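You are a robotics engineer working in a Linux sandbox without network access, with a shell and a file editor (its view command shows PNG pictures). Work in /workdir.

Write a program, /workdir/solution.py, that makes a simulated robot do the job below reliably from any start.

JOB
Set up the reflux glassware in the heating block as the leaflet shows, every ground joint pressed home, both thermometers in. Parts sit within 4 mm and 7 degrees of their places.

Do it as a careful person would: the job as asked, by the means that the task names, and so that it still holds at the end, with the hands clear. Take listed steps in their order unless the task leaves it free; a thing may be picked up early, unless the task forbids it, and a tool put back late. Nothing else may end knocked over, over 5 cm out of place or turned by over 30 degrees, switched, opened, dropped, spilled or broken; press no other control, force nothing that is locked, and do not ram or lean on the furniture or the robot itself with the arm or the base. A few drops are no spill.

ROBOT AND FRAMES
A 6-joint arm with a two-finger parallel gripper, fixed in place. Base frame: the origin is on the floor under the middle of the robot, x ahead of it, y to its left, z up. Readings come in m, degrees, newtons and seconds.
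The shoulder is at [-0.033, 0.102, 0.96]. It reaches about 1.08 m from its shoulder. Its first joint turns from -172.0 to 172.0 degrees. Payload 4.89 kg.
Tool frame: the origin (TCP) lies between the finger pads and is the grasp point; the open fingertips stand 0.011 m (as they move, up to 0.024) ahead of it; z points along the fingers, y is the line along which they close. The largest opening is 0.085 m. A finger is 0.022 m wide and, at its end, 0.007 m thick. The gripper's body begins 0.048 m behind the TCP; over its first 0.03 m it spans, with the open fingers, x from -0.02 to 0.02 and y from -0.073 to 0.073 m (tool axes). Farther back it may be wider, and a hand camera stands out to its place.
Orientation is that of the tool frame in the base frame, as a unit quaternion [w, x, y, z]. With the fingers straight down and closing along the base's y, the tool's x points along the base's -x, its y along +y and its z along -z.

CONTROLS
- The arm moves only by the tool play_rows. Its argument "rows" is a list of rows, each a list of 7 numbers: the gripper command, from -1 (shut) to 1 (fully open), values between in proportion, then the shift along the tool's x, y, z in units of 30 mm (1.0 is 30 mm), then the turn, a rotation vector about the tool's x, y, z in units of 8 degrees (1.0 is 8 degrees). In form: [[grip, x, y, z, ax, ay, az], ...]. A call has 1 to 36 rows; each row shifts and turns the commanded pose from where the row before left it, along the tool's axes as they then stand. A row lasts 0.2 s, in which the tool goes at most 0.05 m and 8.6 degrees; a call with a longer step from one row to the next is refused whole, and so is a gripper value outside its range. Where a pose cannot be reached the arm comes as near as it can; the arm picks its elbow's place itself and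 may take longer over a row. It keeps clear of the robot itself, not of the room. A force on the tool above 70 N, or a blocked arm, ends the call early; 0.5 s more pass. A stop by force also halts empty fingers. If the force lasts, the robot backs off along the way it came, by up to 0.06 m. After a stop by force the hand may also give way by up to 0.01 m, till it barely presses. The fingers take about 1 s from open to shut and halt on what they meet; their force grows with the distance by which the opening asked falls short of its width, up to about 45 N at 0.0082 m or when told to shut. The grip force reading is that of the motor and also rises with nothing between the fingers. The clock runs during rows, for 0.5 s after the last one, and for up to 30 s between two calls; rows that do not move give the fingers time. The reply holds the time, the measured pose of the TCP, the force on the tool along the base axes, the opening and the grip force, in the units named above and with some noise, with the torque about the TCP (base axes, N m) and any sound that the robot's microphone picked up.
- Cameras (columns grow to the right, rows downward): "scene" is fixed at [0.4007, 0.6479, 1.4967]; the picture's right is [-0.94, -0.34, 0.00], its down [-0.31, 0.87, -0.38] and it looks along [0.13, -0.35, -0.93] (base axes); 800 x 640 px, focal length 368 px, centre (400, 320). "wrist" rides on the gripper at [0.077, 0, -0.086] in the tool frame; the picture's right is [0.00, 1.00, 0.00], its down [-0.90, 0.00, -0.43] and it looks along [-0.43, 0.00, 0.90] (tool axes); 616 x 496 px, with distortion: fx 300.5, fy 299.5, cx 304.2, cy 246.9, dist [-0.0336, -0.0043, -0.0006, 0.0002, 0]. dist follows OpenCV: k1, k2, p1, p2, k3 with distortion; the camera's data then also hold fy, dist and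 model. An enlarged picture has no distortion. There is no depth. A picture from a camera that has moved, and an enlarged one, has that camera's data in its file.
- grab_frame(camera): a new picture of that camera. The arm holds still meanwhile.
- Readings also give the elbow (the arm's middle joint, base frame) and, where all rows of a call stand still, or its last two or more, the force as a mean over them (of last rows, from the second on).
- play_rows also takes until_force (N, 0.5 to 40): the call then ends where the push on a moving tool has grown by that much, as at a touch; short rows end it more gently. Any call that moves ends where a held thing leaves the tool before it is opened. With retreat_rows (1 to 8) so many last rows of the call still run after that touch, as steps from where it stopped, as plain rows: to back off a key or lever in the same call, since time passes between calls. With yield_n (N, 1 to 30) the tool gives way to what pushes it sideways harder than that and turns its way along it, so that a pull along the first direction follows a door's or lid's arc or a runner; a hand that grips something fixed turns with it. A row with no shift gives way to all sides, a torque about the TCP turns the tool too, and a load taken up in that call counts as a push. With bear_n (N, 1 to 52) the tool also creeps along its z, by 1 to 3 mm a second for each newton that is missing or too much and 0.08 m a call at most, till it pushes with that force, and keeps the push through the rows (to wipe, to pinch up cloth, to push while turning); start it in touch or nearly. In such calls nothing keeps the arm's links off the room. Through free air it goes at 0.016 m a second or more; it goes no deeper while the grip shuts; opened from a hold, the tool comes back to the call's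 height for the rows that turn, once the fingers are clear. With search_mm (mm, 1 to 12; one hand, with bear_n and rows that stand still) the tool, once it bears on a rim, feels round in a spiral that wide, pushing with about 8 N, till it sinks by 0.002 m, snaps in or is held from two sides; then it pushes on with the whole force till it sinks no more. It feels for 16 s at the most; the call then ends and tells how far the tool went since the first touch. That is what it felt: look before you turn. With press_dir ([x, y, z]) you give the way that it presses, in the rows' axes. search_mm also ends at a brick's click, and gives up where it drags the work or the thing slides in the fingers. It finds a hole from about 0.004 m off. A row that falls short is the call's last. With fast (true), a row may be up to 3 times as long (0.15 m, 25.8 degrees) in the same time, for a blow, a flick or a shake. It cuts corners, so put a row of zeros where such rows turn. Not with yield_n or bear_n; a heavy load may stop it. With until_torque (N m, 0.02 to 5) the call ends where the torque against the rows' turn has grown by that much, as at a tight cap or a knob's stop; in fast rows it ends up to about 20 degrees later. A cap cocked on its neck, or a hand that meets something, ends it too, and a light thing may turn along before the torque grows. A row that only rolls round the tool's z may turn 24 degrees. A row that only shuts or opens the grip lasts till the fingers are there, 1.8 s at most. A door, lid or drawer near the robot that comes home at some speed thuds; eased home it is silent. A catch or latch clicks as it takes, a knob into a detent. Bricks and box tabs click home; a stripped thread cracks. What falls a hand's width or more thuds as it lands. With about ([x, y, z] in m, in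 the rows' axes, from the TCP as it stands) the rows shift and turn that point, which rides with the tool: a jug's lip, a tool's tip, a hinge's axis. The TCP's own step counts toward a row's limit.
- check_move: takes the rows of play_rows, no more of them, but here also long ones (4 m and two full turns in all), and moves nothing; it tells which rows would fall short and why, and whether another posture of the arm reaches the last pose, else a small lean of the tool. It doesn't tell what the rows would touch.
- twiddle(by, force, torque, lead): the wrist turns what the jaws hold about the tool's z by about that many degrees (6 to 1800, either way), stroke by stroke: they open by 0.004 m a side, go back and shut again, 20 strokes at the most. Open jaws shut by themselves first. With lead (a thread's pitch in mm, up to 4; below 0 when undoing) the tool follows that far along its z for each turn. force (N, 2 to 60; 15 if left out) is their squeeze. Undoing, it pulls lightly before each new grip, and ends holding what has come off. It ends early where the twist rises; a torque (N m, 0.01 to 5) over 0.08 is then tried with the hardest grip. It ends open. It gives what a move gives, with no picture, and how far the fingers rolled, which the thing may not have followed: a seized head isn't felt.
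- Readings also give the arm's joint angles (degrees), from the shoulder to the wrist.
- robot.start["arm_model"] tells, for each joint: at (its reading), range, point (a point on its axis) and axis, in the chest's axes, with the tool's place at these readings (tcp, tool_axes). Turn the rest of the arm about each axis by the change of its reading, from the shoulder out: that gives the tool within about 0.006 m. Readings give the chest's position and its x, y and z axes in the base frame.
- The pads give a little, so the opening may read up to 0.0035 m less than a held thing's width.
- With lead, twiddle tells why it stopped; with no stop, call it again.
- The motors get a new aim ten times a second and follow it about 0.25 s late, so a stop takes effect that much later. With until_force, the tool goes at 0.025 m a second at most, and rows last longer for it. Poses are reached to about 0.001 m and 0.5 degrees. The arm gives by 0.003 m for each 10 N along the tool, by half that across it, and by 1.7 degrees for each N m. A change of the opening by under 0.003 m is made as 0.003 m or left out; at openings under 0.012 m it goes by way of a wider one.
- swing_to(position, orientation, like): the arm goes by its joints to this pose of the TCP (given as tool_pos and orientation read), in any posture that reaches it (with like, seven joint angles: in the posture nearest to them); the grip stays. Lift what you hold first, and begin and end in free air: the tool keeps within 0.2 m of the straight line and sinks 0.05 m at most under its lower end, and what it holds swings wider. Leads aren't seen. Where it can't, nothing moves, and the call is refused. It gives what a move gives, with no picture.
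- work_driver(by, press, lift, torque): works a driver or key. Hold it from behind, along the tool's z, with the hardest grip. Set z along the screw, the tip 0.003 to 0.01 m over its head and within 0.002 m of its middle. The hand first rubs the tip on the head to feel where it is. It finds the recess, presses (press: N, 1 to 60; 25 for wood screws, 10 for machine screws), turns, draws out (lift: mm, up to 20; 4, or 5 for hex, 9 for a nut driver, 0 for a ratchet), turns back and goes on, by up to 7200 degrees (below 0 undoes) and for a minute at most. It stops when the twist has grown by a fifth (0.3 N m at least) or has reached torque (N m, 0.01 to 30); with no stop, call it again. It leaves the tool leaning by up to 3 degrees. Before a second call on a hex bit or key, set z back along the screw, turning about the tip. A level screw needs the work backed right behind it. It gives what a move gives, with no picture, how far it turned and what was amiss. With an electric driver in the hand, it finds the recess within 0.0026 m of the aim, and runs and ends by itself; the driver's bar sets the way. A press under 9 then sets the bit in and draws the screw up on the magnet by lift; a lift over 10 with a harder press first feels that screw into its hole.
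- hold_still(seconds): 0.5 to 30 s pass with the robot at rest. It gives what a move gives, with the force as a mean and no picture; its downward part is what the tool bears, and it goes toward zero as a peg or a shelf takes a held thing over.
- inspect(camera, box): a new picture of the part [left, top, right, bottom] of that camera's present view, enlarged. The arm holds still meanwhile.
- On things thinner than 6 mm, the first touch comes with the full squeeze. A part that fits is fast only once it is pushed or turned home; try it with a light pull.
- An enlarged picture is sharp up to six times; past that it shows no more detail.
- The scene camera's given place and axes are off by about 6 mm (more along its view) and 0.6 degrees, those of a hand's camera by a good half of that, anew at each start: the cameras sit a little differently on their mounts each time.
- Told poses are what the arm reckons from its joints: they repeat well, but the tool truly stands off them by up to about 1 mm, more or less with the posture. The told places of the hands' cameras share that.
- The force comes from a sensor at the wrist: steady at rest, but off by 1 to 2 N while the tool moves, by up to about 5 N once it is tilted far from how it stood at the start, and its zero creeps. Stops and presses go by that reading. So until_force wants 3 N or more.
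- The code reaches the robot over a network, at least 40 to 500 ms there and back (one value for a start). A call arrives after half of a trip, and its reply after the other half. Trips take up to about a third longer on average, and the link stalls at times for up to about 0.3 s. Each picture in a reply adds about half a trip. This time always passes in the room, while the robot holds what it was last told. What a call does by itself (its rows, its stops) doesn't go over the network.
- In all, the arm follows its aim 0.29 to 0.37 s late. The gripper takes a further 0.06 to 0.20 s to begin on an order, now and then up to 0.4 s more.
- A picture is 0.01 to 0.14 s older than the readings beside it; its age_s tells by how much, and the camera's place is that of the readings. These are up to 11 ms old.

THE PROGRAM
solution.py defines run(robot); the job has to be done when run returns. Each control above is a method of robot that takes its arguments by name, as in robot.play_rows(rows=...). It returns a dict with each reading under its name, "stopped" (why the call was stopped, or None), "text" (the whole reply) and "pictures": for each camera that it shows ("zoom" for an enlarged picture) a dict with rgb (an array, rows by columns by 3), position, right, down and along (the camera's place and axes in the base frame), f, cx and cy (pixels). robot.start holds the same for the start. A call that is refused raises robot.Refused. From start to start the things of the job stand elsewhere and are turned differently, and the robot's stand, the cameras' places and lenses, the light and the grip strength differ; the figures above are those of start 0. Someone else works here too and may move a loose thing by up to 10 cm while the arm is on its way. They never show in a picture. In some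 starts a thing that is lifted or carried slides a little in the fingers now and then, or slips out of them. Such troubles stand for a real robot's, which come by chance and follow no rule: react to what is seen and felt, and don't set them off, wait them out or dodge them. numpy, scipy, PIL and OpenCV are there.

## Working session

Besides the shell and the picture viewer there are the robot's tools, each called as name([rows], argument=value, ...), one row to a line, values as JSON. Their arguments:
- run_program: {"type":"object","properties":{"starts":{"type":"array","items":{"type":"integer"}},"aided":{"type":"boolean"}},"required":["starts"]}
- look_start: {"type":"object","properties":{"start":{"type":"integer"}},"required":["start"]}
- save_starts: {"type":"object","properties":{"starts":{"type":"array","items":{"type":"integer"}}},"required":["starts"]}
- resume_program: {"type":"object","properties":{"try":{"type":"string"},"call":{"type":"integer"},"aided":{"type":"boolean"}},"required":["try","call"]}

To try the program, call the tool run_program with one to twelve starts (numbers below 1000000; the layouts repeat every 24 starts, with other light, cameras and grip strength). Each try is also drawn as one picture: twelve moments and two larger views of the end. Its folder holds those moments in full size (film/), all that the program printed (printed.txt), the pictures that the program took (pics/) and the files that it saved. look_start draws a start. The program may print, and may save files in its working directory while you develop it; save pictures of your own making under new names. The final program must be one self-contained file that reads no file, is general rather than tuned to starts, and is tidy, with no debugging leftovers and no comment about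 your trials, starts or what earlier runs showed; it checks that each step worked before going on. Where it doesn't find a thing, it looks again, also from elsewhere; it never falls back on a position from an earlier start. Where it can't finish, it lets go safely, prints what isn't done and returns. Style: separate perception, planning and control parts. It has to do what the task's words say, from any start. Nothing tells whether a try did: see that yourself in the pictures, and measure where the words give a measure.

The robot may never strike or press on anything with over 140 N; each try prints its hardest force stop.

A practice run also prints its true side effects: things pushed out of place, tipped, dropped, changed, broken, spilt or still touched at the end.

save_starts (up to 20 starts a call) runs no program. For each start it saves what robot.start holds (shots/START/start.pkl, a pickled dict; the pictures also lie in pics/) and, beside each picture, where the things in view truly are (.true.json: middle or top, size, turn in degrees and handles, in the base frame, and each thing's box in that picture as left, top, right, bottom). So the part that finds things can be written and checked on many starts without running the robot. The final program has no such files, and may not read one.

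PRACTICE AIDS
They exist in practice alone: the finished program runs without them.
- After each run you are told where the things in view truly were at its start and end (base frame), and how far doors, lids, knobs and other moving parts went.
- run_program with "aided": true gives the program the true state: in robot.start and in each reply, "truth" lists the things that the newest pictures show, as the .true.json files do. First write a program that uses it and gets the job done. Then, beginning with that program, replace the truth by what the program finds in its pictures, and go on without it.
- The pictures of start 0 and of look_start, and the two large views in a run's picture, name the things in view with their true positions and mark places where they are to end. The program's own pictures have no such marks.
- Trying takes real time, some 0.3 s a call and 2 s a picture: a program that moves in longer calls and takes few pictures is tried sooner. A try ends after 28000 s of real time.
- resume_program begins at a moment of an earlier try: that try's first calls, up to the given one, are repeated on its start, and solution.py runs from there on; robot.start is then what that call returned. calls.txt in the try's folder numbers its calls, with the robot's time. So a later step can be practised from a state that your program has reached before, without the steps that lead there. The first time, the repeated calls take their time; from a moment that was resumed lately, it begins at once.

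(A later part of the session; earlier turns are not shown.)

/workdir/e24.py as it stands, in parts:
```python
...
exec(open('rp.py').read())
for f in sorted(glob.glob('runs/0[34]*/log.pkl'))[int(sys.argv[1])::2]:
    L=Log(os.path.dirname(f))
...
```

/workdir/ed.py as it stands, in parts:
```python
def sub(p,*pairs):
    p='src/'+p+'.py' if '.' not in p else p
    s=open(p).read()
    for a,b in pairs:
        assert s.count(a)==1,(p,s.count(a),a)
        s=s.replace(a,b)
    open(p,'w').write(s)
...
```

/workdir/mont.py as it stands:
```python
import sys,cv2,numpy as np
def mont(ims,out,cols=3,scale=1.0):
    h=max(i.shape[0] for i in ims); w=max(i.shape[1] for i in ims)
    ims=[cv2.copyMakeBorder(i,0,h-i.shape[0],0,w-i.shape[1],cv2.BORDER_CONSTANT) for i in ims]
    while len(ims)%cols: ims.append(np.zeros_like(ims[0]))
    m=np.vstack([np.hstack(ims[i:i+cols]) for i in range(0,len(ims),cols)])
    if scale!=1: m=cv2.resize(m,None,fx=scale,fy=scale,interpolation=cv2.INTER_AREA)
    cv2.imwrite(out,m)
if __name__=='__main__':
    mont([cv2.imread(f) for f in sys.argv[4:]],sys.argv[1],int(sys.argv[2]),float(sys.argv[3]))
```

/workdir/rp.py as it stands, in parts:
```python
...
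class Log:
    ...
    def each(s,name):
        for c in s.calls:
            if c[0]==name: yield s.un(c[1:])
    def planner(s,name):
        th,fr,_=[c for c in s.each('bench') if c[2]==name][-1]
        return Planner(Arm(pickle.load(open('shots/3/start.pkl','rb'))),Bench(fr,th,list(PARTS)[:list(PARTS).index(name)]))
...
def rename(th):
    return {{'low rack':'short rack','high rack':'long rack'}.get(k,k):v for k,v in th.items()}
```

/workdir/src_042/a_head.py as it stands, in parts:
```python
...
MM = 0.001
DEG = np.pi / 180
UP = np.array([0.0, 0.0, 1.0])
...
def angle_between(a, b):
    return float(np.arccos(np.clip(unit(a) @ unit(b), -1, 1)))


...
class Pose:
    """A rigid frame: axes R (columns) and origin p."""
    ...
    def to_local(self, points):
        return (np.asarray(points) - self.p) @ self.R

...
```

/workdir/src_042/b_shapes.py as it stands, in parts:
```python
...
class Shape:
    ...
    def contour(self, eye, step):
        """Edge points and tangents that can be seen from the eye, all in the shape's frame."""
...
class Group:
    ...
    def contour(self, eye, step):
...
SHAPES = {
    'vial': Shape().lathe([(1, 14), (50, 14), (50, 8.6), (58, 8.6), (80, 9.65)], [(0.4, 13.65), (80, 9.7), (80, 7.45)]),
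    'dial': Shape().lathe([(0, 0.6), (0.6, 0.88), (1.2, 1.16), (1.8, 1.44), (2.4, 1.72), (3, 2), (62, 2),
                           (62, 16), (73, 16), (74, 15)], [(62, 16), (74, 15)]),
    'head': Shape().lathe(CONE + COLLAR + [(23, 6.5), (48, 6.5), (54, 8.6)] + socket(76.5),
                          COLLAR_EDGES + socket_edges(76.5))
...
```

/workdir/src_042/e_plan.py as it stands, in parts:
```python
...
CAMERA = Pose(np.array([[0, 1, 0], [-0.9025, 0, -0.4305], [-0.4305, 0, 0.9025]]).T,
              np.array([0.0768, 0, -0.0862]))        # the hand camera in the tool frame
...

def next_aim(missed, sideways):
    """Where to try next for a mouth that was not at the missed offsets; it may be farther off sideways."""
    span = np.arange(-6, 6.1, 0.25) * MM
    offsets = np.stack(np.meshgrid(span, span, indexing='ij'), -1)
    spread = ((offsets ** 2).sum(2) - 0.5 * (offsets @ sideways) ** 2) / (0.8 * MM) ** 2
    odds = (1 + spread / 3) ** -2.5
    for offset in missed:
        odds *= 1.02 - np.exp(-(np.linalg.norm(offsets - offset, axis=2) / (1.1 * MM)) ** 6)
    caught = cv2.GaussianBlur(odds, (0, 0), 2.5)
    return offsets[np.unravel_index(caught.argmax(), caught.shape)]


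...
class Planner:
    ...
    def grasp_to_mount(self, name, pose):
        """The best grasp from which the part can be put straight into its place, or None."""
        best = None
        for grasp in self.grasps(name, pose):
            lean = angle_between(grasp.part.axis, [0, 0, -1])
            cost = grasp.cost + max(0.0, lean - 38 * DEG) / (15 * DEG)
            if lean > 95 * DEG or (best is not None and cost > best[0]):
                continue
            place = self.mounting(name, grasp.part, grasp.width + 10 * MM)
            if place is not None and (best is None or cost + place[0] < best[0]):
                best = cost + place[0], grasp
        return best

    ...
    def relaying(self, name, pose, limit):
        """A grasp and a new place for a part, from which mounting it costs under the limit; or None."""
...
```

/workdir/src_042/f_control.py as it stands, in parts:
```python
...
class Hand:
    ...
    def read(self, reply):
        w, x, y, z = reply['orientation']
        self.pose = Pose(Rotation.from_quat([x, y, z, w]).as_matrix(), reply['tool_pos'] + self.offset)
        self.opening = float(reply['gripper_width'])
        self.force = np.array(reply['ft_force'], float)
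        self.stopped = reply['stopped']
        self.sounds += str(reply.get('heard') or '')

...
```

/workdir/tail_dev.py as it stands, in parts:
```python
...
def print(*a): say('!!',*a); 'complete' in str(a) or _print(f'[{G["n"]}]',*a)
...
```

```bash
cd /workdir && cat src/d_find.py
```

```text
def grid(frame, xs, ys):
    """Points of a level grid in that frame."""
    x, y = np.meshgrid(xs, ys, indexing='ij')
    return frame.to_world(np.c_[x.ravel(), y.ravel(), np.zeros(x.size)])


def patch_of_cells(point, height, radius, step):
    span = np.arange(-radius, radius + step / 2, step)
    return grid(upright([*point[:2], height]), span, span)


def mosaic(views, points, plane):
    """plane(view) at the points, as the mean over the views that show them; 0 where none does."""
    total, count = np.zeros(len(points)), np.zeros(len(points))
    for view in views:
        pixels = view.project(points)
        inside = view.shows(pixels)
        if inside.any():
            column, row = np.rint(pixels[inside]).astype(int).T
            total[inside] += plane(view)[row, column]
            count += inside
    return total / np.maximum(count, 1)


def hulls(name, pose, margin):
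    """Sets of points whose convex hulls cover a thing."""
    def box(low, high):
        return np.array(np.meshgrid(*np.c_[np.array(low) - margin, np.array(high) + margin])).reshape(3, -1).T
    if name == 'leaflet':
        width, depth, height = LEAFLET + 12 * MM
        sets = [np.r_[box((-width, -depth, 0), (width, depth, 0)), box((-width, 0, height), (width, 0, height))]]
    elif name in FURNITURE:
        sets = [box(np.array(low) * MM, np.array(high) * MM) for low, high in FURNITURE[name]]
    else:
        ring = np.array([level(w) for w in np.arange(12) * np.pi / 6])
        sets = [np.r_[ring * (r + margin) + [x, 0, low - margin], ring * (r + margin) + [x, 0, high + margin]]
                for x, low, high, r in np.array(PARTS[name].bulk) * MM]
    return [pose.to_world(points) for points in sets]


def pass_over(views, things, margin=4 * MM):
    """Makes searches in these views pass over things that are known already."""
    known = [points for name, pose in things.items() for points in hulls(name, pose, margin)]
    for view in views:
        view.blind_to(known)


def best_first(found, count=None):
    return sorted(found, key=lambda entry: -entry[0])[:count]


def scan(views, shape, poses, cells, tolerance, step, signed=False, each=1):
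    """Tries the poses, given at the origin, on every cell: (score, pose), best first.

    Each patch of cells gives its best poses that differ in their direction.
    """
    squares = np.floor((cells[:, :2] - cells[:, :2].min(0, initial=9)) / 0.09)
    _, patches = np.unique(squares, axis=0, return_inverse=True)
    axes = np.array([pose.axis for pose in poses])
    found = []
    for patch in range(patches.max(initial=-1) + 1):
        points = cells[patches.ravel() == patch]
        middle = points.mean(0)
        near = [view for view in views if view.holds(view.project(middle), -0.09 * view.scale(middle))]
        scores = sweep(near, shape, [pose.shifted(middle) for pose in poses], points - middle, tolerance, step, signed)
        for _ in range(min(each, len(poses))):
            i, j = np.unravel_index(scores.argmax(), scores.shape)
            found.append((float(scores[i, j]), poses[i].shifted(points[j])))
            scores[axes @ axes[i] > np.cos(30 * DEG)] = -1
    return best_first(found)


def fit_level(views, shape, pose, reaches, pivot=None):
    """A fit that only slides and turns the thing on the bench."""
    return fit(views, shape, pose, [10 * MM, 10 * MM, 0, 0, 0, 10 * DEG], pivot=pivot, reaches=reaches)


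def assign(options, apart):
    """One (score, pose) for each thing, so that no two claim the same place and the scores sum highest."""
    def merit(choice):
        middles = [pose.to_world(PARTS[name].middle if name in PARTS else np.zeros(3))[:2]
                   for name, (_, pose) in zip(options, choice)]
        clashes = sum(np.linalg.norm(a - b) < apart for a, b in combinations(middles, 2))
        return sum(score for score, _ in choice) - clashes
    return dict(zip(options, max(product(*options.values()), key=merit)))


def calibrate(views, shape, pose):
    """Finds how the hand camera truly sits on its mount, from several views of one level thing.

    The first step goes by where each view on its own shows the thing.
    """
    freedom = np.r_[[20 * MM] * 3, 1e-7, 1e-7, 5 * DEG, [4 * MM] * 3, [0.4 * DEG] * 3]
    mount = views[0].told.inverse() @ views[0].camera
    moved = np.r_[np.zeros(6), mount.p, turn_vector(mount.R)]
    turned = [upright([0, 0, 0], heading_of(pose.R[:, 0]) + angle * DEG) for angle in range(-8, 9, 2)]
    cells = patch_of_cells(pose.p, pose.p[2], 0.036, 0.002)
    sightings = [scan([view], shape, turned, cells, 2 * MM, 4 * MM)[0][1] for view in views]
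    for reach in np.repeat((6, 4, 2.5, 1.5, 1.0, 0.7, 0.6), 3):
        normal, pull = np.diag(1 / freedom ** 2), -moved / freedom ** 2
        for view, seen in zip(views, sightings):
            points, way, offset, weight = edge_equations(view, shape, seen, reach * MM, 3 * MM)
            offset = offset + (way * (points - pose.to_world(seen.to_local(points)))).sum(1)
            eye = view.camera
            rows = np.c_[way, np.cross(points - pose.p, way), -way @ eye.R, -np.cross(points - eye.p, way) @ eye.R]
            normal += rows.T @ (rows * weight[:, None])
            pull += rows.T @ (offset * weight)
        step = np.linalg.solve(normal, pull)
        moved += step
        pose = pose.turned(step[3:6], pose.p).shifted(step[:3])
        mount, sightings = Pose(turn(moved[9:]), moved[6:9].copy()), [pose] * len(views)
        for view in views:
            view.camera = view.told @ mount
    return mount, max(pose, pose.turned(UP * np.pi, pose.p), key=lambda pose: support(views, shape, pose))


# ---- the bench and its furniture

def find_rim(views, frame, middle, outward, length):
    """How far from the middle the first long line lies that runs across the outward way: (score, distance)."""
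    half = np.cross(UP, outward) * length / 2 / MM
    steps = np.arange(0.1, 0.72, 0.002)
    poses = [frame @ upright(middle + outward * step) for step in steps]
    scores = sweep(views, Shape().outline([half, -half]), poses, np.zeros((1, 3)), 1.5 * MM, 10 * MM)[:, 0]
    return scores.max(), steps[np.argmax(scores >= 0.8 * scores.max())]


def find_bench(views, frame, things):
    """Corrects the frame in the middle of the bench's front edge by the rims that are seen."""
    pass_over(views, things, 10 * MM)
    score, front = find_rim(views, frame, [0.25, 0, 0], np.array([-1, 0, 0]), 0.9)
    ahead = 0.25 - front if score > 0.4 else 0.0
    score, side, sign = max((*find_rim(views, frame, [0.27, 0, 0], np.array([0, sign, 0]), 0.4), sign)
                            for sign in (1, -1))
    return frame @ upright([ahead, sign * (side - BENCH_WIDTH / 2) if score > 0.2 else 0.0, 0])


def centre_leaflet(views, pose):
    """Slides the leaflet along its foot till it covers the most of the edge that is seen there."""
    width, depth, _ = LEAFLET
    foot = Shape().outline([(-5, -depth / MM, 0), (5, -depth / MM, 0)])
    steps = np.arange(-36, 37) * 0.01
    edge = sweep(views, foot, [pose], steps[:, None] * pose.R[:, 0], 3 * MM, signed=True)[0]
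    cover = np.convolve(edge - 0.3 * (edge != 0), np.abs(steps) < width + MM, 'same')
    return pose.shifted(pose.R[:, 0] * steps[cover > cover.max() - 0.2].mean())


def find_furniture(views, name, cells, count=1):
    """Likely poses of the block, a rack or the leaflet, best first: (score of its outline, pose)."""
    if name == 'leaflet':
        outline, headings = SHAPES[name], np.arange(-135, -44, 3) * DEG + BENCH_HEADING
    else:
        outline, headings = Shape().slab(*np.multiply(FURNITURE[name][0][1], (2, 2, 1))), np.arange(0, 180, 5) * DEG
    poses, found = [upright([0, 0, 0], way) for way in headings], []
    for score, pose in scan(views, outline, poses, cells, 3 * MM, 12 * MM, signed=True):
        if len(found) < count and all(np.linalg.norm(pose.p - other.p) > 0.1 for _, other in found):
            pose = fit_level(views, outline, pose, (7, 5, 3, 2))
            found.append((score, centre_leaflet(views, pose) if name == 'leaflet' else fit_holes(views, name, pose)))
    return found


def fit_holes(views, name, pose):
    """The pose of the block or a rack, turned whichever way round its holes are seen best."""
    both = [fit_level(views, SHAPES[name], pose.turned(UP * way, pose.p), (3, 2, 1.5)) for way in (0, np.pi)]
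    return max(both, key=lambda pose: support(views, SHAPES[name], pose))


def find_block_and_leaflet(views, frame):
    """The poses of those of the two that are seen."""
    things = {}
    for name, near, far, half in (('leaflet', 0.38, 0.72, 0.48), ('block', 0.03, 0.52, 0.56)):
        pass_over(views, things)
        cells = grid(frame, np.arange(near, far, 0.006), np.arange(-half, half, 0.006))
        score, pose = find_furniture(views, name, cells)[0]
        if score > 0.45:
            things[name] = pose
    return things


def find_racks(views, cells, things):
    """The poses of the racks that are seen. They are told apart by their lengths and their holes."""
    pass_over(views, things)
    cells = cells[coloured(views, 'wood', cells + UP * 0.034)]
    racks = {rack: [(support(views, SHAPES[rack], pose), pose) for _, pose in find_furniture(views, rack, cells, 3)]
             for rack, _ in RACKS.values() if len(cells)}
    return {rack: pose for rack, (score, pose) in assign(racks, 0.08).items() if score > 0.5}


# ---- loose parts

def resting(name, rest, heading=0.0):
    """The pose of a part that rests on a level top, with its middle over the origin."""
    tilt, roll, height = rest
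    R = turn(UP * heading) @ turn([0, tilt * DEG, 0]) @ turn(UP * roll * DEG)
    return Pose(R, -R @ PARTS[name].middle * [1, 1, 0] + UP * height * MM)


def clutter(views, points, window):
    """Above 0 near the points where the views show more edges than a bare top has, known things aside."""
    def density(view):
        sharp = (np.linalg.norm(view.grain(), axis=2) > 0.6) * view.heeded
        size = int(window * view.scale_at(points[0, 2])) | 1
        return cv2.blur(sharp, (size, size))
    return mosaic(views, points, density) - 0.06


def unknown_spots(views, cells, things):
    """A few points, near which lies all that the views show on these cells besides the known things."""
    pass_over(views, things, 8 * MM)
    weights, points = clutter(views, cells + UP * 0.012, 24 * MM), []
    while weights.max() > 0 and len(points) < 14:
        spots, shares = cells[weights > 0], weights[weights > 0]
        near = max(cKDTree(spots).query_ball_point(spots, 0.05), key=lambda near: shares[near].sum())
        points.append(spots[near].mean(0))
        weights[np.linalg.norm(cells - points[-1], axis=1) < 0.065] = 0
    return points


def coloured(views, name, points):
    """Near which points the views show that colour."""
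    grey = np.median([np.median(view.tint()[::8, ::8], (0, 1)) for view in views], 0)

    def near(view):
        size = int(20 * MM * view.scale_at(points[0, 2])) | 1
        strong = ((view.tint() - grey) @ COLOURS[name] > 1) * view.heeded
        return cv2.dilate(strong, np.ones((size, size), np.uint8))
    return mosaic(views, points, near) > 0


def racked(name, pose):
    return name in RACKS and pose.axis[2] > 0.98


def in_rack(name):
    """What can be seen of a part that stands in its rack."""
    rack, height = RACKS[name]
    return Group([(name, IDENTITY)], floor=FURNITURE[rack][0][1][2] * MM - height)


def find_in_rack(views, name, rack):
    """Where a part stands in that rack: (how surely, pose). About 1 is a usual sighting."""
    holes = grid(rack, np.arange(-0.075, 0.076, 0.002), np.arange(-0.012, 0.013, 0.002))
    pass_over(views, {})
    shape = in_rack(name)
    pose = scan(views, shape, [upright(UP * RACKS[name][1])], holes, 1.5 * MM, 3 * MM)[0][1]
    pose = fit(views, shape, pose, [3 * MM, 3 * MM, 0, 1 * DEG, 1 * DEG, 0], reaches=(2.5, 1.8, 1.2))
    return support(views, shape, pose) / PARTS[name].clear, pose


def rated(views, name, pose):
    """(How surely the views show the part in that pose, the pose). About 1 is a usual sighting."""
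    joint, *single = [float(sweep(some, SHAPES[name], [pose], np.zeros((1, 3)), 0, 1.5 * MM)[0, 0])
                      for some in [views] + [[view] for view in views]]
    return min(joint, max(single)) / PARTS[name].clear, pose


def find_lying(views, name, cells, things, by_colour):
    """Likely poses of a part that rests on the bench alone."""
    part, shape = PARTS[name], SHAPES[name]
    pass_over(views, things, 3 * MM)
    found = []
    for rest in part.rests:
        middles = cells + resting(name, rest).to_world(part.middle)
        likely = clutter(views, middles, 24 * MM + part.middle[0]) > 0
        if by_colour and name in COLOURS:
            likely &= coloured(views, name, middles)
        headings = np.arange(0, 360, 5 if part.length < 0.1 else 3) * DEG if rest[0] % 180 else [0.0]
        poses = [resting(name, rest, way) for way in headings]
        found += scan(views, shape, poses, cells[likely], 1.2 * MM, 4 * MM, each=2)
    return [rated(views, name, fit_level(views, shape, pose, (2.5, 1.8, 1.2, 0.8), part.middle))
            for _, pose in best_first(found, 12)]


@lru_cache
def leaning(name, top):
    """Poses in which a part has an end on the bench and leans on a step of that height, which fills x < 0."""
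    part, found = PARTS[name], []
    skin = np.array([level(w) * r + [x, 0, z] for x, low, high, r in np.array(part.bulk) * MM
                     for z in np.linspace(low, high, 25) for w in np.arange(24) * 15 * DEG])
    rolls = {roll for tilt, roll, _ in part.rests if tilt % 180}
    for roll, way, end in product(rolls, np.arange(-56, 57, 7) * DEG, (-1, 1)):
        poses = [resting(name, (90 + end * slope, roll, 0), way + np.pi * (end < 0)) for slope in range(5, 70)]
        poses = [pose.shifted(-UP * pose.to_world(skin)[:, 2].min()) for pose in poses]
        needed = np.array([-x[z < top].min() for x, _, z in (pose.to_world(skin).T for pose in poses)])
        for distance in np.arange(needed.min(), needed[0], 3.5 * MM):
            found.append(poses[np.argmax(needed <= distance)].shifted([distance, 0, 0]))
    return found


def propped_places(name, prop, frame):
    """Ways for a part to lie on the block or a rack, or to lean on one of its sides: (poses, cells to put them on)."""
    x, y, top = np.array(FURNITURE[prop][0][1]) * MM
    yield ([resting(name, rest, way * DEG).shifted(UP * top) for rest in PARTS[name].rests if rest[0] % 180
            for way in range(0, 360, 7)], grid(frame, np.arange(-x, x, 0.003), np.arange(-y, y, 0.003)))
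    for quarter, (out, half) in enumerate([(x, y), (y, x)] * 2):
        side = frame @ upright([0, 0, 0], quarter * 90 * DEG)
        yield ([Pose(side.R, np.zeros(3)) @ pose for pose in leaning(name, top)],
               grid(side, [out], np.arange(-half, half, 0.002)))


def find_propped(views, name, cells, things, by_colour):
    """Likely poses of a part that rests on the block or a rack."""
    part, shape = PARTS[name], SHAPES[name]
    props = {other: pose for other, pose in things.items() if other in FURNITURE}
    pass_over(views, {other: pose for other, pose in things.items() if other not in props}, 3 * MM)
    likely = mosaic(views, cells + UP * 0.03, lambda view: view.heeded) > 0
    if by_colour and name in COLOURS:
        likely &= coloured(views, name, cells + UP * 0.03)
    region, found = cKDTree(cells[likely]), []
    for prop, frame in props.items():
        for poses, spots in propped_places(name, prop, frame):
            found += scan(views, shape, poses, spots[region.query(spots)[0] < part.length / 2], 1.4 * MM, 4 * MM)
    return [rated(views, name, fit(views, shape, pose, [3 * MM, 3 * MM, MM] + [3 * DEG] * 3, pivot=part.middle))
            for _, pose in best_first(found, 8)]


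def find_on_bench(views, name, cells, things, by_colour=True):
    """Likely poses of a part whose middle is over one of the cells, best first: (how surely, pose).

    Propped poses count for less, since the furniture's own edges and holes lend them some support.
    """
    found = find_lying(views, name, cells, things, by_colour)
    if all(score < 0.7 for score, _ in found):
        found += [(score - 0.2 / PARTS[name].clear, pose)
                  for score, pose in find_propped(views, name, cells, things, by_colour)]
    return best_first(found, 4)


def refine(views, name, pose, height):
    """The exact pose of a loose part, from close views: (how surely, pose)."""
    part, shape = PARTS[name], SHAPES[name]
    if racked(name, pose):
        shape = in_rack(name)
        pose = fit(views, shape, pose, [3 * MM, 3 * MM, 0.03 * MM, 1 * DEG, 1 * DEG, 0], pivot=part.grip)
    else:
        pose = fit(views, shape, pose, [3 * MM] * 3 + [3 * DEG] * 3, pivot=part.middle)
        middle = pose.to_world(part.middle)
        for rest in part.rests:
            flat = resting(name, rest, heading_of(pose.axis)).shifted([*middle[:2], height])
            askew = angle_between(flat.axis, pose.axis) + (name == 'head') * angle_between(flat.R[:, 0], pose.R[:, 0])
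            if askew < 5 * DEG and abs(flat.to_world(part.middle)[2] - middle[2]) < 3 * MM:
                pose = fit(views, shape, flat, [3 * MM, 3 * MM, 0.03 * MM, 0, 0, 3 * DEG], pivot=part.middle,
                           reaches=(1.2, 0.8, 0.6, 0.5))
                break
    scores = np.array([support([view], shape, pose) for view in views]) / part.clear
    return min(scores.mean(), 2 * scores.min()), pose


# ---- parts in the hand and in their places

def find_in_hand(views, name, tool, gripped, doubt, touch=None):
    """The pose in the tool frame of a part that may have slid between the pads since it was gripped.

    doubt: how likely it is that the part has slid other than along its axis.
    touch: the plane (normal, offset) of a mouth in the tool frame, when the part met its rim or its bottom.
    """
    part, shape = PARTS[name], SHAPES[name]

    def centred(pose):
        return fit(views, shape, pose, [0, 1 * MM, 0, 0.3 * DEG, 0, 0.3 * DEG], tool.R, part.grip, (1.5, 1, 0.7, 0.5))
    pose, step = centred(tool @ gripped), 0.7 * MM
    grip, hinge = pose.to_world(part.grip), tool.R[:, 1]
    turns = np.arange(-40, 41) * step / part.grip[2]
    turns = turns[np.abs(turns) < 16 * DEG]
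    across, along = np.array(list(product(np.arange(-16, 17) * step, np.arange(-42, 15) * step))).T
    slides = across[:, None] * np.cross(hinge, pose.axis) + along[:, None] * pose.axis
    poses = [pose.turned(hinge * angle, grip) for angle in turns]
    seen = sum(view.shows(view.contour(shape, pose, 2 * MM)[1]).sum() for view in views)
    scores = sweep(views, shape, poses, slides, 0.35 * MM, 2 * MM, fewest=seen) / part.clear
    aside, down = (across / MM) ** 2 + (turns[:, None] / DEG) ** 2, (along / MM) ** 2
    odds = np.exp(-aside / 0.6) * (np.exp(-down / 0.6) + 0.1 / (1 + down / 25)) + doubt / (1 + (aside + down) / 25) ** 2
    odds *= np.exp((scores - scores.max()) / 0.04)
    ends = tool.to_local(np.array([option.p for option in poses])[:, None] + slides)
    if touch is not None:
        sunk = (touch[1] - ends @ touch[0]) / MM
        odds *= np.exp(-(sunk / 1.1) ** 2) + 0.1 * np.exp(-((sunk - part.depth) / 2) ** 2) + 1e-4
    best = np.unravel_index(odds.argmax(), odds.shape)
    near = odds * (np.linalg.norm(ends - ends[best], axis=2) < 1.5 * MM)
    near /= near.sum()
    return tool.inverse() @ centred(pose.turned(hinge * (near.sum(1) @ turns), grip).shifted(near.sum(0) @ slides))


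def stack_of(names):
    """The poses of these mounted parts in the frame of the vial, whose x points to the side neck."""
    poses = {'vial': IDENTITY}
    for name in names:
        part = PARTS[name]
        if part.carrier in poses:
            poses[name] = poses[part.carrier] @ upright((np.array(part.mouth) - UP * part.depth) * MM)
    return poses


def stack_shape(names):
    return Group(stack_of(names).items(), floor=PARTS['vial'].depth * MM)


def find_stack(views, names, vial, leaning):
    """The pose of the vial, which can turn in the block with all that it carries, and lean by about that angle."""
    shape, pivot = stack_shape(names), np.array([0, 0, 15 * MM])
    about = vial.to_world(pivot)
    pass_over(views, {})
    span = np.linspace(-1.5, 1.5, 7) * leaning
    searches = [[(x, y, 0) for x in span for y in span]]
    if 'head' in names:
        searches = 2 * ([[UP * angle for angle in np.arange(-30, 31, 2) * DEG]] + searches)
    for turns in searches:
        options = [vial.turned(vector, about) for vector in turns]
        vial = options[int(sweep(views, shape, options, np.zeros((1, 3)), 1.2 * MM, 3 * MM).argmax())]
    return fit(views, shape, vial, [0.3 * MM, 0.3 * MM, 0.1 * MM, leaning, leaning, 3 * DEG * ('head' in names)],
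               pivot=pivot, reaches=(1.8, 1.2, 0.8, 0.6, 0.5))


def find_in_seat(views, name, seat):
    """A part that should be in this seat: (how surely, how far it stands proud)."""
    part = PARTS[name]
    shape = Group([(name, IDENTITY)], floor=part.depth * MM)
    pass_over(views, {})
    rises = np.arange(-2 * MM, min(part.depth * MM, 0.03), 0.7 * MM)
    sides = np.arange(-3, 3.1, 1) * MM if name in ('dial', 'stem') else np.array([-0.7, 0, 0.7]) * MM
    shifts = np.array([(x, y, z) for x in sides for y in sides for z in rises])
    scores = sweep(views, shape, [seat], shifts, 0.5 * MM, 1.5 * MM)[0] - 0.03 * (np.abs(shifts[:, 2]) > 1.5 * MM)
    pose = fit(views, shape, seat.shifted(shifts[scores.argmax()]), [1 * MM] * 3 + [1 * DEG] * 3,
               pivot=np.array([0, 0, (part.depth * MM + part.length) / 2]), reaches=(1.2, 0.8, 0.6, 0.5))
    return support(views, shape, pose) / part.clear, float((pose.p - seat.p) @ seat.axis)
```

```bash
cd /workdir && cat rp.py e26.py ed.py build.py short.py; ls runs | tail -20
```

```text
import glob,pickle,sys,time
for f in sorted(glob.glob('src/*.py')): exec(open(f).read())
from mont import mont
np.set_printoptions(linewidth=200,suppress=True,precision=2)
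NAMES={'vial':'reaction vial','dial':'dial thermometer','head':'two-necked head','adapter':'thermometer adapter','stem':'stem thermometer','condenser':'air condenser','tube':'drying tube','block':'heating block'}
class Log:
    def __init__(s,run):
        s.dir=sorted(glob.glob(f'runs/{run}*'))[-1] if not run.startswith('runs') else run
        s.pics,s.calls=pickle.load(open(s.dir+'/log.pkl','rb')); s.v={}
    def view(s,i,mount=IDENTITY):
        if i not in s.v:
            p=dict(s.pics[i][0]); p['rgb']=cv2.imdecode(p['rgb'],1); s.v[i]=View(p,mount,p.get('fingers',np.zeros((0,4)))); s.v[i].index=i
        s.v[i].camera=s.v[i].told@mount
        return s.v[i]
    def truth(s,i,name): return next((t for t in s.pics[i][1] or [] if t['name']==NAMES.get(name,name)),None)
    def un(s,o):
        if isinstance(o,tuple) and o and isinstance(o[0],str) and o[0]=='View': return s.view(o[1],s.un(o[2]))
        if isinstance(o,tuple) and o and isinstance(o[0],str) and o[0]=='Pose': return Pose(o[1],o[2])
        if isinstance(o,dict): return {k:s.un(v) for k,v in o.items()}
        if isinstance(o,list): return [s.un(v) for v in o]
        if isinstance(o,tuple): return tuple(s.un(v) for v in o)
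        return o
    def each(s,name):
        for c in s.calls:
            if c[0]==name: yield s.un(c[1:])
    def planner(s,name):
        th,fr,_=[c for c in s.each('bench') if c[2]==name][-1]
        return Planner(Arm(pickle.load(open('shots/3/start.pkl','rb'))),Bench(fr,th,list(PARTS)[:list(PARTS).index(name)]))
def overlay(view,items,zoom=1,gamma=1):
    im=cv2.resize((255*(view.rgb[...,::-1]/255.)**gamma).astype(np.uint8),None,fx=zoom,fy=zoom,interpolation=cv2.INTER_CUBIC)
    for k,(shape,pose) in enumerate(items):
        _,px,_=view.contour(SHAPES[shape] if isinstance(shape,str) else shape,pose,1.5*MM)
        for u,v in (px+.5)*zoom-.5:
            if abs(u)<5000 and abs(v)<5000: cv2.circle(im,(int(u*16),int(v*16)),12,[(255,0,255),(0,255,0),(0,200,255)][k%3],-1,cv2.LINE_AA,4)
    return im
def sheet(out,ims,cols,scale=1):
    h=max(i.shape[0] for i in ims); w=max(i.shape[1] for i in ims); rows=-(-len(ims)//cols)
    S=np.zeros((rows*h,cols*w,3),np.uint8)
    for k,i in enumerate(ims): S[k//cols*h:k//cols*h+i.shape[0],k%cols*w:k%cols*w+i.shape[1]]=i
    cv2.imwrite(out,cv2.resize(S,None,fx=scale,fy=scale,interpolation=cv2.INTER_AREA))
def rename(th):
    return {{'low rack':'short rack','high rack':'long rack'}.get(k,k):v for k,v in th.items()}
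exec(open('rp.py').read())
def planner(run,name):
    L=Log(run); P=L.planner(name); P.bench.things=rename(P.bench.things)
    aa,_,_=next(L.each('find_racks')); mount=[r for a,k,r in L.each('calibrate')][1][0]
    vs=[L.view(v.index,mount) for v in aa[0]]; RK=find_racks(vs,aa[1],aa[2])
    P.bench.things.update({n:fit_level(vs,SHAPES[n],upright([*p.p[:2],P.bench.height],heading_of(p.R[:,0])),(3,2,1.5)) for n,p in RK.items()})
    return L,P
def show(P,name,g):
    body=placed(hand_balls(g.opening),g.tool)
    return f'cost {g.cost:.1f} w {g.width/MM:.0f} open {(g.opening-g.width)/MM:.0f} tool z {g.tool.axis} x {g.tool.R[:,0]} lean {angle_between(g.part.axis,[0,0,-1])/DEG:.0f} gap {P.bench.gap(body,(name,))/MM:.1f} tcp in part {g.part.inverse().p/MM} entry {g.entry/MM}'
if __name__=='__main__':
    L,P=planner('040_start44','dial')
    pose=Pose(*pickle.load(open('dial44.pkl','rb'))); P.bench.things['dial']=pose
    t=time.time(); G=P.grasps('dial',pose,True); print(len(G),time.time()-t)
    for g in G[:12]: print(show(P,'dial',g))
    r=P.grasp_to_mount('dial',pose); print('mount',r and (r[0],show(P,'dial',r[1])))
    r=P.relaying('dial',pose,6); print('relay',r and show(P,'dial',r[0]))
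    L,P=planner('040_start22','tube'); pose=[r for a,k,r in L.each('refine')][-1][1]
    t=time.time(); G=P.grasps('tube',pose,True); print(len(G),time.time()-t)
    for g in G[:14]: print(show(P,'tube',g))
    r=P.relaying('tube',pose,6); print('relay',r and show(P,'tube',r[0]))
def sub(p,*pairs):
    p='src/'+p+'.py' if '.' not in p else p
    s=open(p).read()
    for a,b in pairs:
        assert s.count(a)==1,(p,s.count(a),a)
        s=s.replace(a,b)
    open(p,'w').write(s)
def block(p,start,end,new):
    """replace from start up to (not including) end"""
    p='src/'+p+'.py' if '.' not in p else p
    s=open(p).read(); assert s.count(start)==1,(p,s.count(start),start)
    i=s.index(start); j=len(s) if end is None else s.index(end,i+len(start))
    open(p,'w').write(s[:i]+new+s[j:])
import sys,glob
src=''.join(open(f).read().rstrip('\n')+'\n\n\n' for f in sorted(glob.glob('src/*.py'))).rstrip('\n')+'\n'
for a in sys.argv[1:]: src+=open('tail_dev.py' if a=='dev' else a).read()
open('solution.py','w').write(src)

Job.SETBACKS = 2
035_start105
035_start106
036_start101
036_start107
036_start110
036_start111
037_start17
037_start18
037_start19
037_start20
038_start16
038_start21
038_start22
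038_start23
040_start22
040_start44
041_start44
041_start46
042_start44
042_start46
```

```bash
cd /workdir && cat mc.py; cat tail_dev.py; ls runs | tr '\n' ' '; ls runs/*/log.pkl | wc -l
```

```text
import os; os.environ['OMP_NUM_THREADS']='1'; os.environ['OPENBLAS_NUM_THREADS']='1'
exec(open('rp.py').read())
LAY=pickle.load(open('layouts.pkl','rb'))
arm=Arm(pickle.load(open('shots/3/start.pkl','rb')))
def layout(seed):
    r=np.random.default_rng(seed); U=r.uniform
    th0,fr=LAY[int(r.integers(12))]; th0={k:Pose(*v) for k,v in th0.items()}
    fr=Pose(*fr).shifted([U(-.02,.02),U(-.02,.02),0]); B=Bench(fr)
    def box(name):
        (l,h)=FURNITURE[name][0]; return np.array([(x,y,15,2) for x in np.linspace(l[0],h[0],12) for y in np.linspace(l[1],h[1],6)])*MM
    B.things['leaflet']=fr@upright([U(.48,.55),U(-.06,.17),0],(-90+U(-19,14))*DEG)
    for name,xs,ys,yaw in (('low rack',(.18,.33),(.18,.35),(55,125)),('high rack',(.13,.33),(-.23,-.13),(50,130)),('block',(.09,.31),(-.22,.17),(0,360))):
        for _ in range(500):
            p=fr@upright([U(*xs),U(*ys),0],(U(*yaw)+180*r.integers(2)*0)*DEG)
            if B.gap(placed(box(name),p))>0.008: break
        B.things[name]=p
    for name,(rack,h) in RACKS.items():
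        v=th0[rack].to_local(th0[name].p); v[0]*=r.choice([-1,1])
        B.things[name]=upright(B.things[rack].to_world([v[0],v[1],h]))
    for name in ('vial','dial','head','adapter','tube'):
        rests=[x for x in PARTS[name].rests if x[0]<180][:1 if name=='vial' else 2]
        while True:
            p=resting(name,rests[r.integers(len(rests))],U(0,6.28)).shifted(fr.to_world([U(.05,.38),U(-.33,.43),0]))
            if B.gap(placed(part_balls(name),p))>0.003: break
        B.things[name]=p
    return B
def trial(seed):
    B=layout(seed); P=Planner(arm,B); notes=[]
    for name in PARTS:
        pose=B.things[name]
        cost,grasp=P.grasp_to_mount(name,pose) or (np.inf,None)
        det=P.relaying(name,pose,min(cost-2,6)) if cost>4.5 else None
        if det:
            B.things[name]=det[1]; cost,grasp=P.grasp_to_mount(name,det[1]); notes.append(f'relay {name}')
        if grasp is None: notes.append(f'FAIL {name} grasps {len(P.grasps(name,pose,True))} gap {B.gap(placed(part_balls(name),pose),(name,))/MM:.0f}')
        elif cost>6: notes.append(f'dear {name} {cost:.1f}')
        del B.things[name]
        h=P.mounting(name,grasp.part,grasp.width+10*MM)[1] if grasp else 0.0
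        if grasp:
            seat=B.seat(name,h); balls=np.vstack([hand_balls(grasp.width+2*MM),placed(part_balls(name),grasp.part)])
            if P.route(grasp.tool.shifted(lift_off(name,pose)),seat.shifted(UP*(PARTS[name].depth*MM+HOVER))@grasp.part.inverse(),balls) is None: notes.append(f'NOROUTE {name}')
        B.put_in(name,B.seat(name,h))
        if PARTS[name].ground and P.pressing(name) is None: notes.append(f'NOPRESS {name}')
        if name=='head':
            if abs(B.askew())>2.5*DEG and P.turning('head',B.askew()) is None: notes.append('NOTURN')
            B.place_stack(Pose(B.things['block'].R,B.things['vial'].p))
    return notes
if __name__=='__main__':
    for seed in range(int(sys.argv[1]),int(sys.argv[2])): print(seed,trial(seed),flush=True)

# ---------------- development tail
import resource, pickle, time, sys, traceback
np.set_printoptions(linewidth=220, suppress=True, precision=1)
NAMES={'vial':'reaction vial','dial':'dial thermometer','head':'two-necked head','adapter':'thermometer adapter','stem':'stem thermometer','condenser':'air condenser','tube':'drying tube','block':'heating block'}
PICS=[]; CALLS=[]; G={'job':None,'t0':time.process_time(),'clock':0,'n':0,'truth':{}}
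def pack(o):
    if isinstance(o,View): return ('View',o.index,pack(o.told.inverse()@o.camera))
    if isinstance(o,Pose): return ('Pose',o.R,o.p)
    if isinstance(o,dict): return {k:pack(v) for k,v in o.items()}
    if isinstance(o,list): return [pack(v) for v in o]
    if isinstance(o,tuple): return tuple(pack(v) for v in o)
    if isinstance(o,(Shape,Group)): return 'shape'
    return o
_print=print; VERB=open('verbose.txt','w')
def say(*a): _print(f'[{G["n"]:3d} p{len(PICS):<3d}]',*a,file=VERB,flush=True)
def print(*a): say('!!',*a); 'complete' in str(a) or _print(f'[{G["n"]}]',*a)
def err(name,pose):
    t=G['truth'].get(NAMES[name])
    if t is None or pose is None: return ''
    mid=PARTS[name].middle if name in PARTS else UP*0.019
    return f"err {(pose.to_world(mid)-G['job'].hand.offset-t['centre'])/MM} tilt {angle_between(pose.axis,UP)/DEG:.1f}/{t['tilt']}"+(f" yaw {heading_of(pose.R[:,0])/DEG:.1f}/{t['yaw']}" if name in('head','block') else '')
class Spy:
    def __init__(s,r): s.r=r; s.start=r.start; s.Refused=r.Refused
    def __getattr__(s,k):
        def call(**a):
            r=getattr(s.r,k)(**a); G['n']+=1; G['clock']=r.get('clock',G['clock'])
            if k=='inspect':
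                z=dict(r['pictures']['zoom']); z['rgb']=cv2.imencode('.png',z['rgb'],[cv2.IMWRITE_PNG_COMPRESSION,1])[1]; PICS.append((z,r.get('truth'),G['job'].hand.offset)); G['truth'].update({t['name']:t for t in r.get('truth') or []})
            if r.get('heard'): (say if r['heard']=='snap' else print)('   heard',r['heard']); G['snaps']=G.get('snaps',0)+str(r['heard']).count('snap')
            if r.get('stopped') and 'until_force' not in a: print('   STOPPED',r['stopped'][:80])
            return r
        return call
_vi=View.__init__
def _vinit(s,p,m,f): _vi(s,p,m,f); s.index=len(PICS)-1; PICS[-1][0]['fingers']=f
View.__init__=_vinit
def spy(name,show):
    f=globals()[name]
    def g(*a,**k):
        t=time.process_time(); r=f(*a,**k); CALLS.append((name,pack(a),pack(k),pack(r)))
        txt=show(a,r)
        if txt: say('  ',name,txt,f'{time.process_time()-t:.1f}s')
        return r
    globals()[name]=g
spy('find_block_and_leaflet',lambda a,r:str(list(r)))
spy('find_racks',lambda a,r:str({n:p.p/MM for n,p in r.items()}))
spy('find_in_rack',lambda a,r:f'{a[1]} {r[0]:.2f}')
spy('find_on_bench',lambda a,r:f'{a[1]} '+' '.join(f'{s:.2f}' for s,_ in r)+(' '+err(a[1],r[0][1]) if r else ''))
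spy('unknown_spots',lambda a,r:str(len(r)))
spy('refine',lambda a,r:f'{a[1]} {r[0]:.2f} '+err(a[1],r[1]))
spy('calibrate',lambda a,r:f'{r[0].p/MM} {turn_vector(r[0].R)/DEG} z {r[1].p[2]:.4f} '+err('block',r[1])+' '+' '.join(f'{support([v],a[1],r[1]):.2f}' for v in a[0]))
spy('find_in_hand',lambda a,r:f'{a[1]} d {(r.p-a[3].p)@a[3].R/MM} {np.cross(a[3].axis,r.axis)/DEG} prior '+err(a[1],a[2]@a[3])+' post '+err(a[1],a[2]@r))
spy('find_stack',lambda a,r:f'lean {r.axis[:2]/DEG} yaw {wrap(heading_of(r.R[:,0])-heading_of(G["job"].bench.things["block"].R[:,0]))/DEG:.1f} '+' '.join(n+' '+err(n,r@p) for n,p in list(stack_of(a[1]).items())[-1:]))
spy('find_in_seat',lambda a,r:f'{a[1]} {r[0]:.2f} proud {r[1]/MM:.1f} '+err(a[1],a[2]))
def spym(cls,name,show):
    f=getattr(cls,name)
    def g(*a,**k):
        t=time.process_time(); r=f(*a,**k); txt=show(a,k,r)
        if txt: say('  ',name,txt,f'{time.process_time()-t:.1f}s')
        return r
    setattr(cls,name,g)
spym(Planner,'grasp_to_mount',lambda a,k,r:f'{a[1]} '+('None' if r is None else f'cost {r[0]:.1f} lean {angle_between(r[1].part.axis,[0,0,-1])/DEG:.0f} open {(r[1].opening-r[1].width)/MM:.0f}'))
spym(Planner,'relaying',lambda a,k,r:f'{a[1]} '+('None' if r is None else f'cost {r[0].cost:.1f} to {r[1].p/MM}'))
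spym(Scout,'still_there',lambda a,k,r:f'{a[1]} {r} {SUP[-1]/PARTS[a[1]].clear:.2f}')
SUP=[]; _sup=support
def support(*a): SUP.append(_sup(*a)); return SUP[-1]
spym(Scout,'regard_carrier',lambda a,k,r:f'{a[1]} {SUP[-2]:.2f} {SUP[-1]:.2f}')
spym(Mover,'turn_stack',lambda a,k,r:f'{a[1]/DEG:.1f} {r}')
spym(Mover,'press_from_above',lambda a,k,r:a[1])
spym(Bench,'place_block',lambda a,k,r:err('block',a[1]))
def _mv(a,k,r):
    m=a[0]; h=m.hand
    if 'until_force' in k and not r:
        s=''
        if m.load is not None and PARTS[m.load.name].carrier in m.bench.things:
            s=f'to seat {((h.pose@m.load.pose).p-m.bench.seat(m.load.name).p)/MM}'
        return f'touch({k["until_force"]}) {s} F {h.force} w {h.opening/MM:.1f}'
spym(Mover,'move',_mv)
spym(Mover,'close_on',lambda a,k,r:f'{(r.p-a[1].tool.p)/MM} w {a[0].hand.opening/MM:.1f} F {a[0].hand.force}')
_m=Job.mount
def _mount(s,name): say('==',name,f'clock {G["clock"]:.0f} cpu {time.process_time()-G["t0"]:.0f} rss {resource.getrusage(0).ru_maxrss//1024}'); CALLS.append(('bench',pack(dict(s.bench.things)),pack(s.bench.frame),name)); return _m(s,name)
Job.mount=_mount
_ji=Job.__init__
def _jinit(s,r): G['job']=s; _ji(s,r)
Job.__init__=_jinit
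_run=run
def run(robot):
    try: _run(Spy(robot))
    except Exception: print(traceback.format_exc()[-900:])
    finally:
        pickle.dump((PICS,CALLS),open('log.pkl','wb'))
        print('snaps',G.get('snaps',0),'END mounted',len(G['job'].bench.mounted),f'clock {G["clock"]:.0f} cpu {time.process_time()-G["t0"]:.0f} rss {resource.getrusage(0).ru_maxrss//1024}')
# absent-seat scores
_cs=Scout.check_assembly
def _ca(s,names=(),earlier=()):
    nxt=[n for n in PARTS if n not in s.bench.mounted][:1]
    if not ABSENT or not nxt or not names: return _cs(s,names,earlier)
    n=nxt[0]; old=s.bench.things.get(n); P=s.picture; extra=[]; seen=[]
    def pic(point,radius):
        v=P(point,radius)
        if not any(np.allclose(v.told.p,p,atol=2e-3) for p in seen):
            seen.append(v.told.p); part=PARTS[n]
            extra.append(P(s.bench.seat(n).to_world(UP*(part.depth*MM+part.length)/2),(part.length-part.depth*MM)/2+0.03))
        return v
    s.picture=pic
    try: r=_cs(s,names,earlier)
    finally: del s.picture
    say('ABSENT next:'); find_in_seat(extra,n,s.bench.seat(n))
    return r
Scout.check_assembly=_ca
ABSENT=False
002_start1 003_start0 004_start1 005_start0 005_start3 006_start1 006_start10 006_start11 006_start2 006_start4 006_start5 006_start6 006_start7 006_start8 006_start9 007_start3 008_start10 009_start10 010_start10 011_start10 012_start10 013_start10 014_start10 015_start10 016_start3 017_start3 018_start3 019_start3 020_start3 021_start0 021_start1 021_start2 021_start4 021_start5 021_start6 022_start10 022_start11 022_start7 022_start8 022_start9 023_start10 023_start24 023_start25 023_start26 023_start27 023_start5 024_start28 024_start29 024_start30 024_start31 024_start32 024_start33 024_start34 024_start35 024_start48 024_start49 024_start50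 024_start51 025_start49 026_start49 027_start29 027_start31 027_start48 027_start49 028_start29 029_start51 029_start52 029_start54 029_start74 030_start32 030_start33 030_start51 031_start12 031_start13 031_start14 031_start15 032_start108 032_start12 032_start133 032_start160 033_start96 033_start97 033_start98 033_start99 034_start100 034_start101 034_start102 034_start103 035_start101 035_start104 035_start105 035_start106 036_start101 036_start107 036_start110 036_start111 037_start17 037_start18 037_start19 037_start20 038_start16 038_start21 038_start22 038_start23 040_start22 040_start44 041_start44 041_start46 042_start44 042_start46 82
```

```bash
cd /workdir && cat src/f_control.py; sed -n 300,330p src/g_job.py
```

```text
# ======================================================================================
# Control
# ======================================================================================

class Setback(Exception):
    """A step did not work out."""


class Upset(Setback):
    """A setback after which the whole bench has to be looked over anew."""


class Hand:
    """Moves the tool, works the fingers and takes the pictures."""

    def __init__(self, robot):
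        self.robot = robot
        self.command = 1.0
        self.mount = IDENTITY                         # the camera's true place in its told frame
        self.offsets = []                             # from the tool's readings to the camera's
        self.offset = np.zeros(3)
        self.sounds = ''
        self.read(robot.start)
        self.aim = self.pose                          # the commanded pose, from which rows count
        self.agree_with(robot.start['pictures']['wrist'])

    def read(self, reply):
        w, x, y, z = reply['orientation']
        self.pose = Pose(Rotation.from_quat([x, y, z, w]).as_matrix(), reply['tool_pos'] + self.offset)
        self.opening = float(reply['gripper_width'])
        self.force = np.array(reply['ft_force'], float)
        self.stopped = reply['stopped']
        self.sounds += str(reply.get('heard') or '')

    def agree_with(self, picture):
        """Keeps the tool's readings in the frame in which the hand camera's places are told."""
        self.offsets.append(picture['position'] - self.pose.to_world(CAMERA.p) + self.offset)
        change = np.median(self.offsets, 0) - self.offset
        self.offset, self.pose, self.aim = self.offset + change, self.pose.shifted(change), self.aim.shifted(change)

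    def call(self, control, **arguments):
        try:
            return getattr(self.robot, control)(**arguments)
        except self.robot.Refused as refusal:
            raise Setback(f'the robot refused a call: {refusal}') from refusal

    def play(self, poses, **options):
        """One call with a row to each pose."""
        rows = []
        for last, pose in zip([self.aim] + poses, poses):
            step = last.inverse() @ pose
            rows.append([self.command, *(step.p / 0.03), *(turn_vector(step.R) / (8 * DEG))])
        begun = self.aim
        self.read(self.call('play_rows', rows=[[float(value) for value in row] for row in rows], **options))
        self.aim = poses[-1]
        miss = self.pose.p - self.aim.p
        twist = turn_vector(self.pose.R @ self.aim.R.T)
        way = self.aim.p - begun.p
        if self.stopped and 'until_force' in options and np.linalg.norm(twist) < 2 * DEG and way.any():
            self.aim = self.aim.shifted(unit(way) * (miss @ unit(way)))
        elif self.stopped or 'bear_n' in options or 'yield_n' in options or np.linalg.norm(miss) > 4 * MM:
            self.aim = self.pose
        elif np.linalg.norm(way) > 0.02 and not options:
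            self.aim = Pose(turn(0.4 * twist) @ self.aim.R, self.aim.p + 0.4 * miss)

    def follow(self, path, pace=0.04, **options):
        """Goes along the poses, starting and ending gently, at most that far a row. False if stopped."""
        path = [self.aim] + list(path)
        turns = [turn_vector(b.R @ a.R.T) for a, b in zip(path, path[1:])]
        effort = [max(np.linalg.norm(b.p - a.p) / pace, np.linalg.norm(w) / (180 * DEG * pace), 1e-6)
                  for a, b, w in zip(path, path[1:], turns)]
        marks = np.r_[0, np.cumsum(effort)]
        count = int(marks[-1]) + 3
        speed = np.minimum(1, np.minimum(np.arange(1, count + 1), np.arange(count, 0, -1)) / 2)
        poses = []
        for mark in np.cumsum(speed) / speed.sum() * marks[-1]:
            i = min(np.searchsorted(marks, mark) - 1, len(effort) - 1)
            t = (mark - marks[i]) / effort[i]
            poses.append(Pose(turn(t * turns[i]) @ path[i].R, path[i].p + t * (path[i + 1].p - path[i].p)))
        poses.append(poses[-1])
        for first in range(0, len(poses), 36):
            self.play(poses[first:first + 36], **options)
            if self.stopped:
                return False
        return True

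    def still(self, rows=2, **options):
        self.play([self.aim] * rows, **options)

    def open_to(self, opening):
        self.command = float(np.clip(2 * opening / FULL_OPENING - 1, -1, 1))
        self.still(1)

    def picture(self, point, radius, balls):
        """An enlarged view of all within that radius of the point. The balls ride on the tool and block its sight."""
        camera = self.pose @ CAMERA @ self.mount
        v = camera.to_local(point)
        lens = self.robot.start['pictures']['wrist']
        size = np.array(lens['rgb'].shape[1::-1])
        half = np.clip(lens['f'] * radius / v[2], 42, size[1] / 2 - 1) * size / size[1]
        middle = np.clip([lens['cx'], lens['cy']] + lens['f'] * v[:2] / v[2], half, size - half)
        box = [int(value) for value in (*(middle - half), *(middle + half))]
        picture = self.call('inspect', camera='wrist', box=box)['pictures']['zoom']
        self.agree_with(picture)
        return View(picture, self.mount, placed(balls, (CAMERA @ self.mount).inverse()))


                           heading=heading_of(block.p) + turned * DEG) for turned, distance, slant in looks]
        mount, block = calibrate(views, SHAPES['block'], block)
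        if min(support([view], SHAPES['block'], block) for view in views) < 0.4:
            raise Setback('the views of the heating block do not agree')
        self.hand.mount = mount
        for view in earlier:
            view.camera = view.told @ mount
        bench.place_block(block)
        bench.frame = bench.frame.shifted(UP * (block.p[2] - bench.height))

    # ---- one loose part

    def examine(self, name, point):
        """The exact pose of a loose part whose middle is near the point; None if it is not there."""
        part, bench = PARTS[name], self.bench
        radius = part.length / 2 + 0.02
        views = [self.look(point, radius + 0.02, 0.22, 15, subject=(name,))]
        others = {other: pose for other, pose in bench.things.items() if other != name}
        cells = patch_of_cells(point, bench.height, 0.024, 0.002)
        found = find_on_bench(views, name, cells, others, by_colour=False)
        if not found or found[0][0] < 0.35:
            return None
        bench.things[name] = found[0][1]
        views.append(self.look(found[0][1].to_world(part.middle), radius, 0.2, 45, views, (name,)))
        if found[0][0] < 0.8:
            found = find_on_bench(views, name, cells, others, by_colour=False) or found
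        score, pose = max((refine(views, name, option, bench.height) for rival, option in found
                           if rival > 0.8 * found[0][0]), key=lambda entry: entry[0])
        return pose if score > 0.62 else None

    def examine_rack(self, name):
```

```bash
cd /workdir && cat > ch7.py <<'EOF'
from ed import *
sub('e_plan',("""def next_aim(missed, sideways):""",
'''def probe_in_sight(held):
    """How much of the dial thermometer's probe the hand camera sees past the dial: 1 if enough to aim it."""
    points, _ = SHAPES['dial'].contour(held.to_local(CAMERA.p), 2 * MM)
    return min(1.0, (points[:, 2] < 0.06).sum() / 30)


def next_aim(missed, sideways):'''),
("""            if lean > 95 * DEG or (best is not None and cost > best[0]):""",
"""            if name == 'dial':
                cost += 5 * (1 - probe_in_sight(grasp.part))
            if lean > 95 * DEG or (best is not None and cost > best[0]):"""))
EOF
python ch7.py
cat > e29.py <<'EOF'
exec(open('rp.py').read())
for lean in range(-60,91,10):
    ax=np.array([np.sin(lean*DEG),0,-np.cos(lean*DEG)]); y=np.array([0,1.,0]); R=np.c_[np.cross(y,ax),y,ax]
    print(lean,round(probe_in_sight(Pose(R,-ax*0.068+[0,0,0.005])),2),end='; ')
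print()
import os
seen=set()
for d in sorted(glob.glob('runs/0[34]*'),reverse=True):
    lay=int(d.split('start')[1])%24
    if lay in seen or not os.path.exists(d+'/log.pkl'): continue
    try:
        L=Log(d); P=L.planner('dial'); P.bench.things=rename(P.bench.things)
        pose=[r for a,k,r in L.each('refine') if a[1]=='dial'][0][1]
    except Exception as e: print(d,'skip',repr(e)[:50]); continue
    seen.add(lay); P.bench.things['dial']=pose
    out=[]
    keep=probe_in_sight
    for new in (0,1):
        probe_in_sight=keep if new else (lambda h:1.0)
        r=P.grasp_to_mount('dial',pose)
        out.append(None if r is None else f'cost {r[0]:.1f} ax {r[1].part.axis} sight {keep(r[1].part):.2f}')
    cost=np.inf if r is None else r[0]
    rel=P.relaying('dial',pose,min(cost-2,6)) if cost>4.5 else '-'
    print(lay,f'tilt {angle_between(pose.axis,UP)/DEG:.0f}',out[0],'|',out[1] if out[1]!=out[0] else 'same','relay',rel if rel in('-',None) else 'yes',flush=True)
EOF
python e29.py
```

```text
-60 1.0; -50 1.0; -40 1.0; -30 1.0; -20 1.0; -10 1.0; 0 1.0; 10 0.67; 20 0.0; 30 0.0; 40 0.0; 50 0.0; 60 0.0; 70 0.67; 80 1.0; 90 1.0; 
22 tilt 92 cost 1.1 ax [-0.73 -0.   -0.69] sight 1.00 | same relay -
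20 tilt 44 cost 4.0 ax [ 0.7   0.   -0.72] sight 0.00 | cost 4.9 ax [-0.81 -0.   -0.59] sight 1.00 relay yes
15 tilt 77 None | same relay yes
14 tilt 92 cost 5.0 ax [ 0.95  0.   -0.32] sight 0.93 | cost 5.3 ax [ 0.95  0.   -0.32] sight 0.93 relay yes
11 tilt 92 cost 0.5 ax [-0.64  0.   -0.77] sight 1.00 | same relay -
5 tilt 92 cost 6.2 ax [-0.88  0.   -0.48] sight 1.00 | same relay yes
10 tilt 77 cost 0.2 ax [-0.53  0.   -0.85] sight 1.00 | same relay -
9 tilt 92 cost 5.4 ax [-0.95  0.   -0.32] sight 1.00 | same relay yes
8 tilt 92 cost 6.1 ax [ 0.99  0.   -0.15] sight 1.00 | same relay yes
7 tilt 77 cost 0.0 ax [-0.53 -0.   -0.85] sight 1.00 | same relay -
6 tilt 77 cost 5.1 ax [-0.73  0.   -0.68] sight 1.00 | same relay yes
4 tilt 77 cost 2.7 ax [ 0.92  0.   -0.39] sight 0.60 | cost 2.7 ax [-0.92 -0.   -0.39] sight 1.00 relay -
3 tilt 77 cost 0.0 ax [-0.53  0.   -0.85] sight 1.00 | same relay -
2 tilt 92 None | same relay yes
1 tilt 77 cost 1.8 ax [ 0.73  0.   -0.68] sight 0.00 | cost 2.0 ax [-0.73  0.   -0.68] sight 1.00 relay -
0 tilt 92 cost 0.8 ax [-0.73  0.   -0.69] sight 1.00 | same relay -
16 tilt 77 cost 1.6 ax [-0.84  0.   -0.54] sight 1.00 | same relay -
13 tilt 77 cost 6.0 ax [-0.92 -0.   -0.39] sight 1.00 | same relay yes
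12 tilt 92 cost 4.2 ax [-0.95  0.   -0.32] sight 1.00 | same relay -
```

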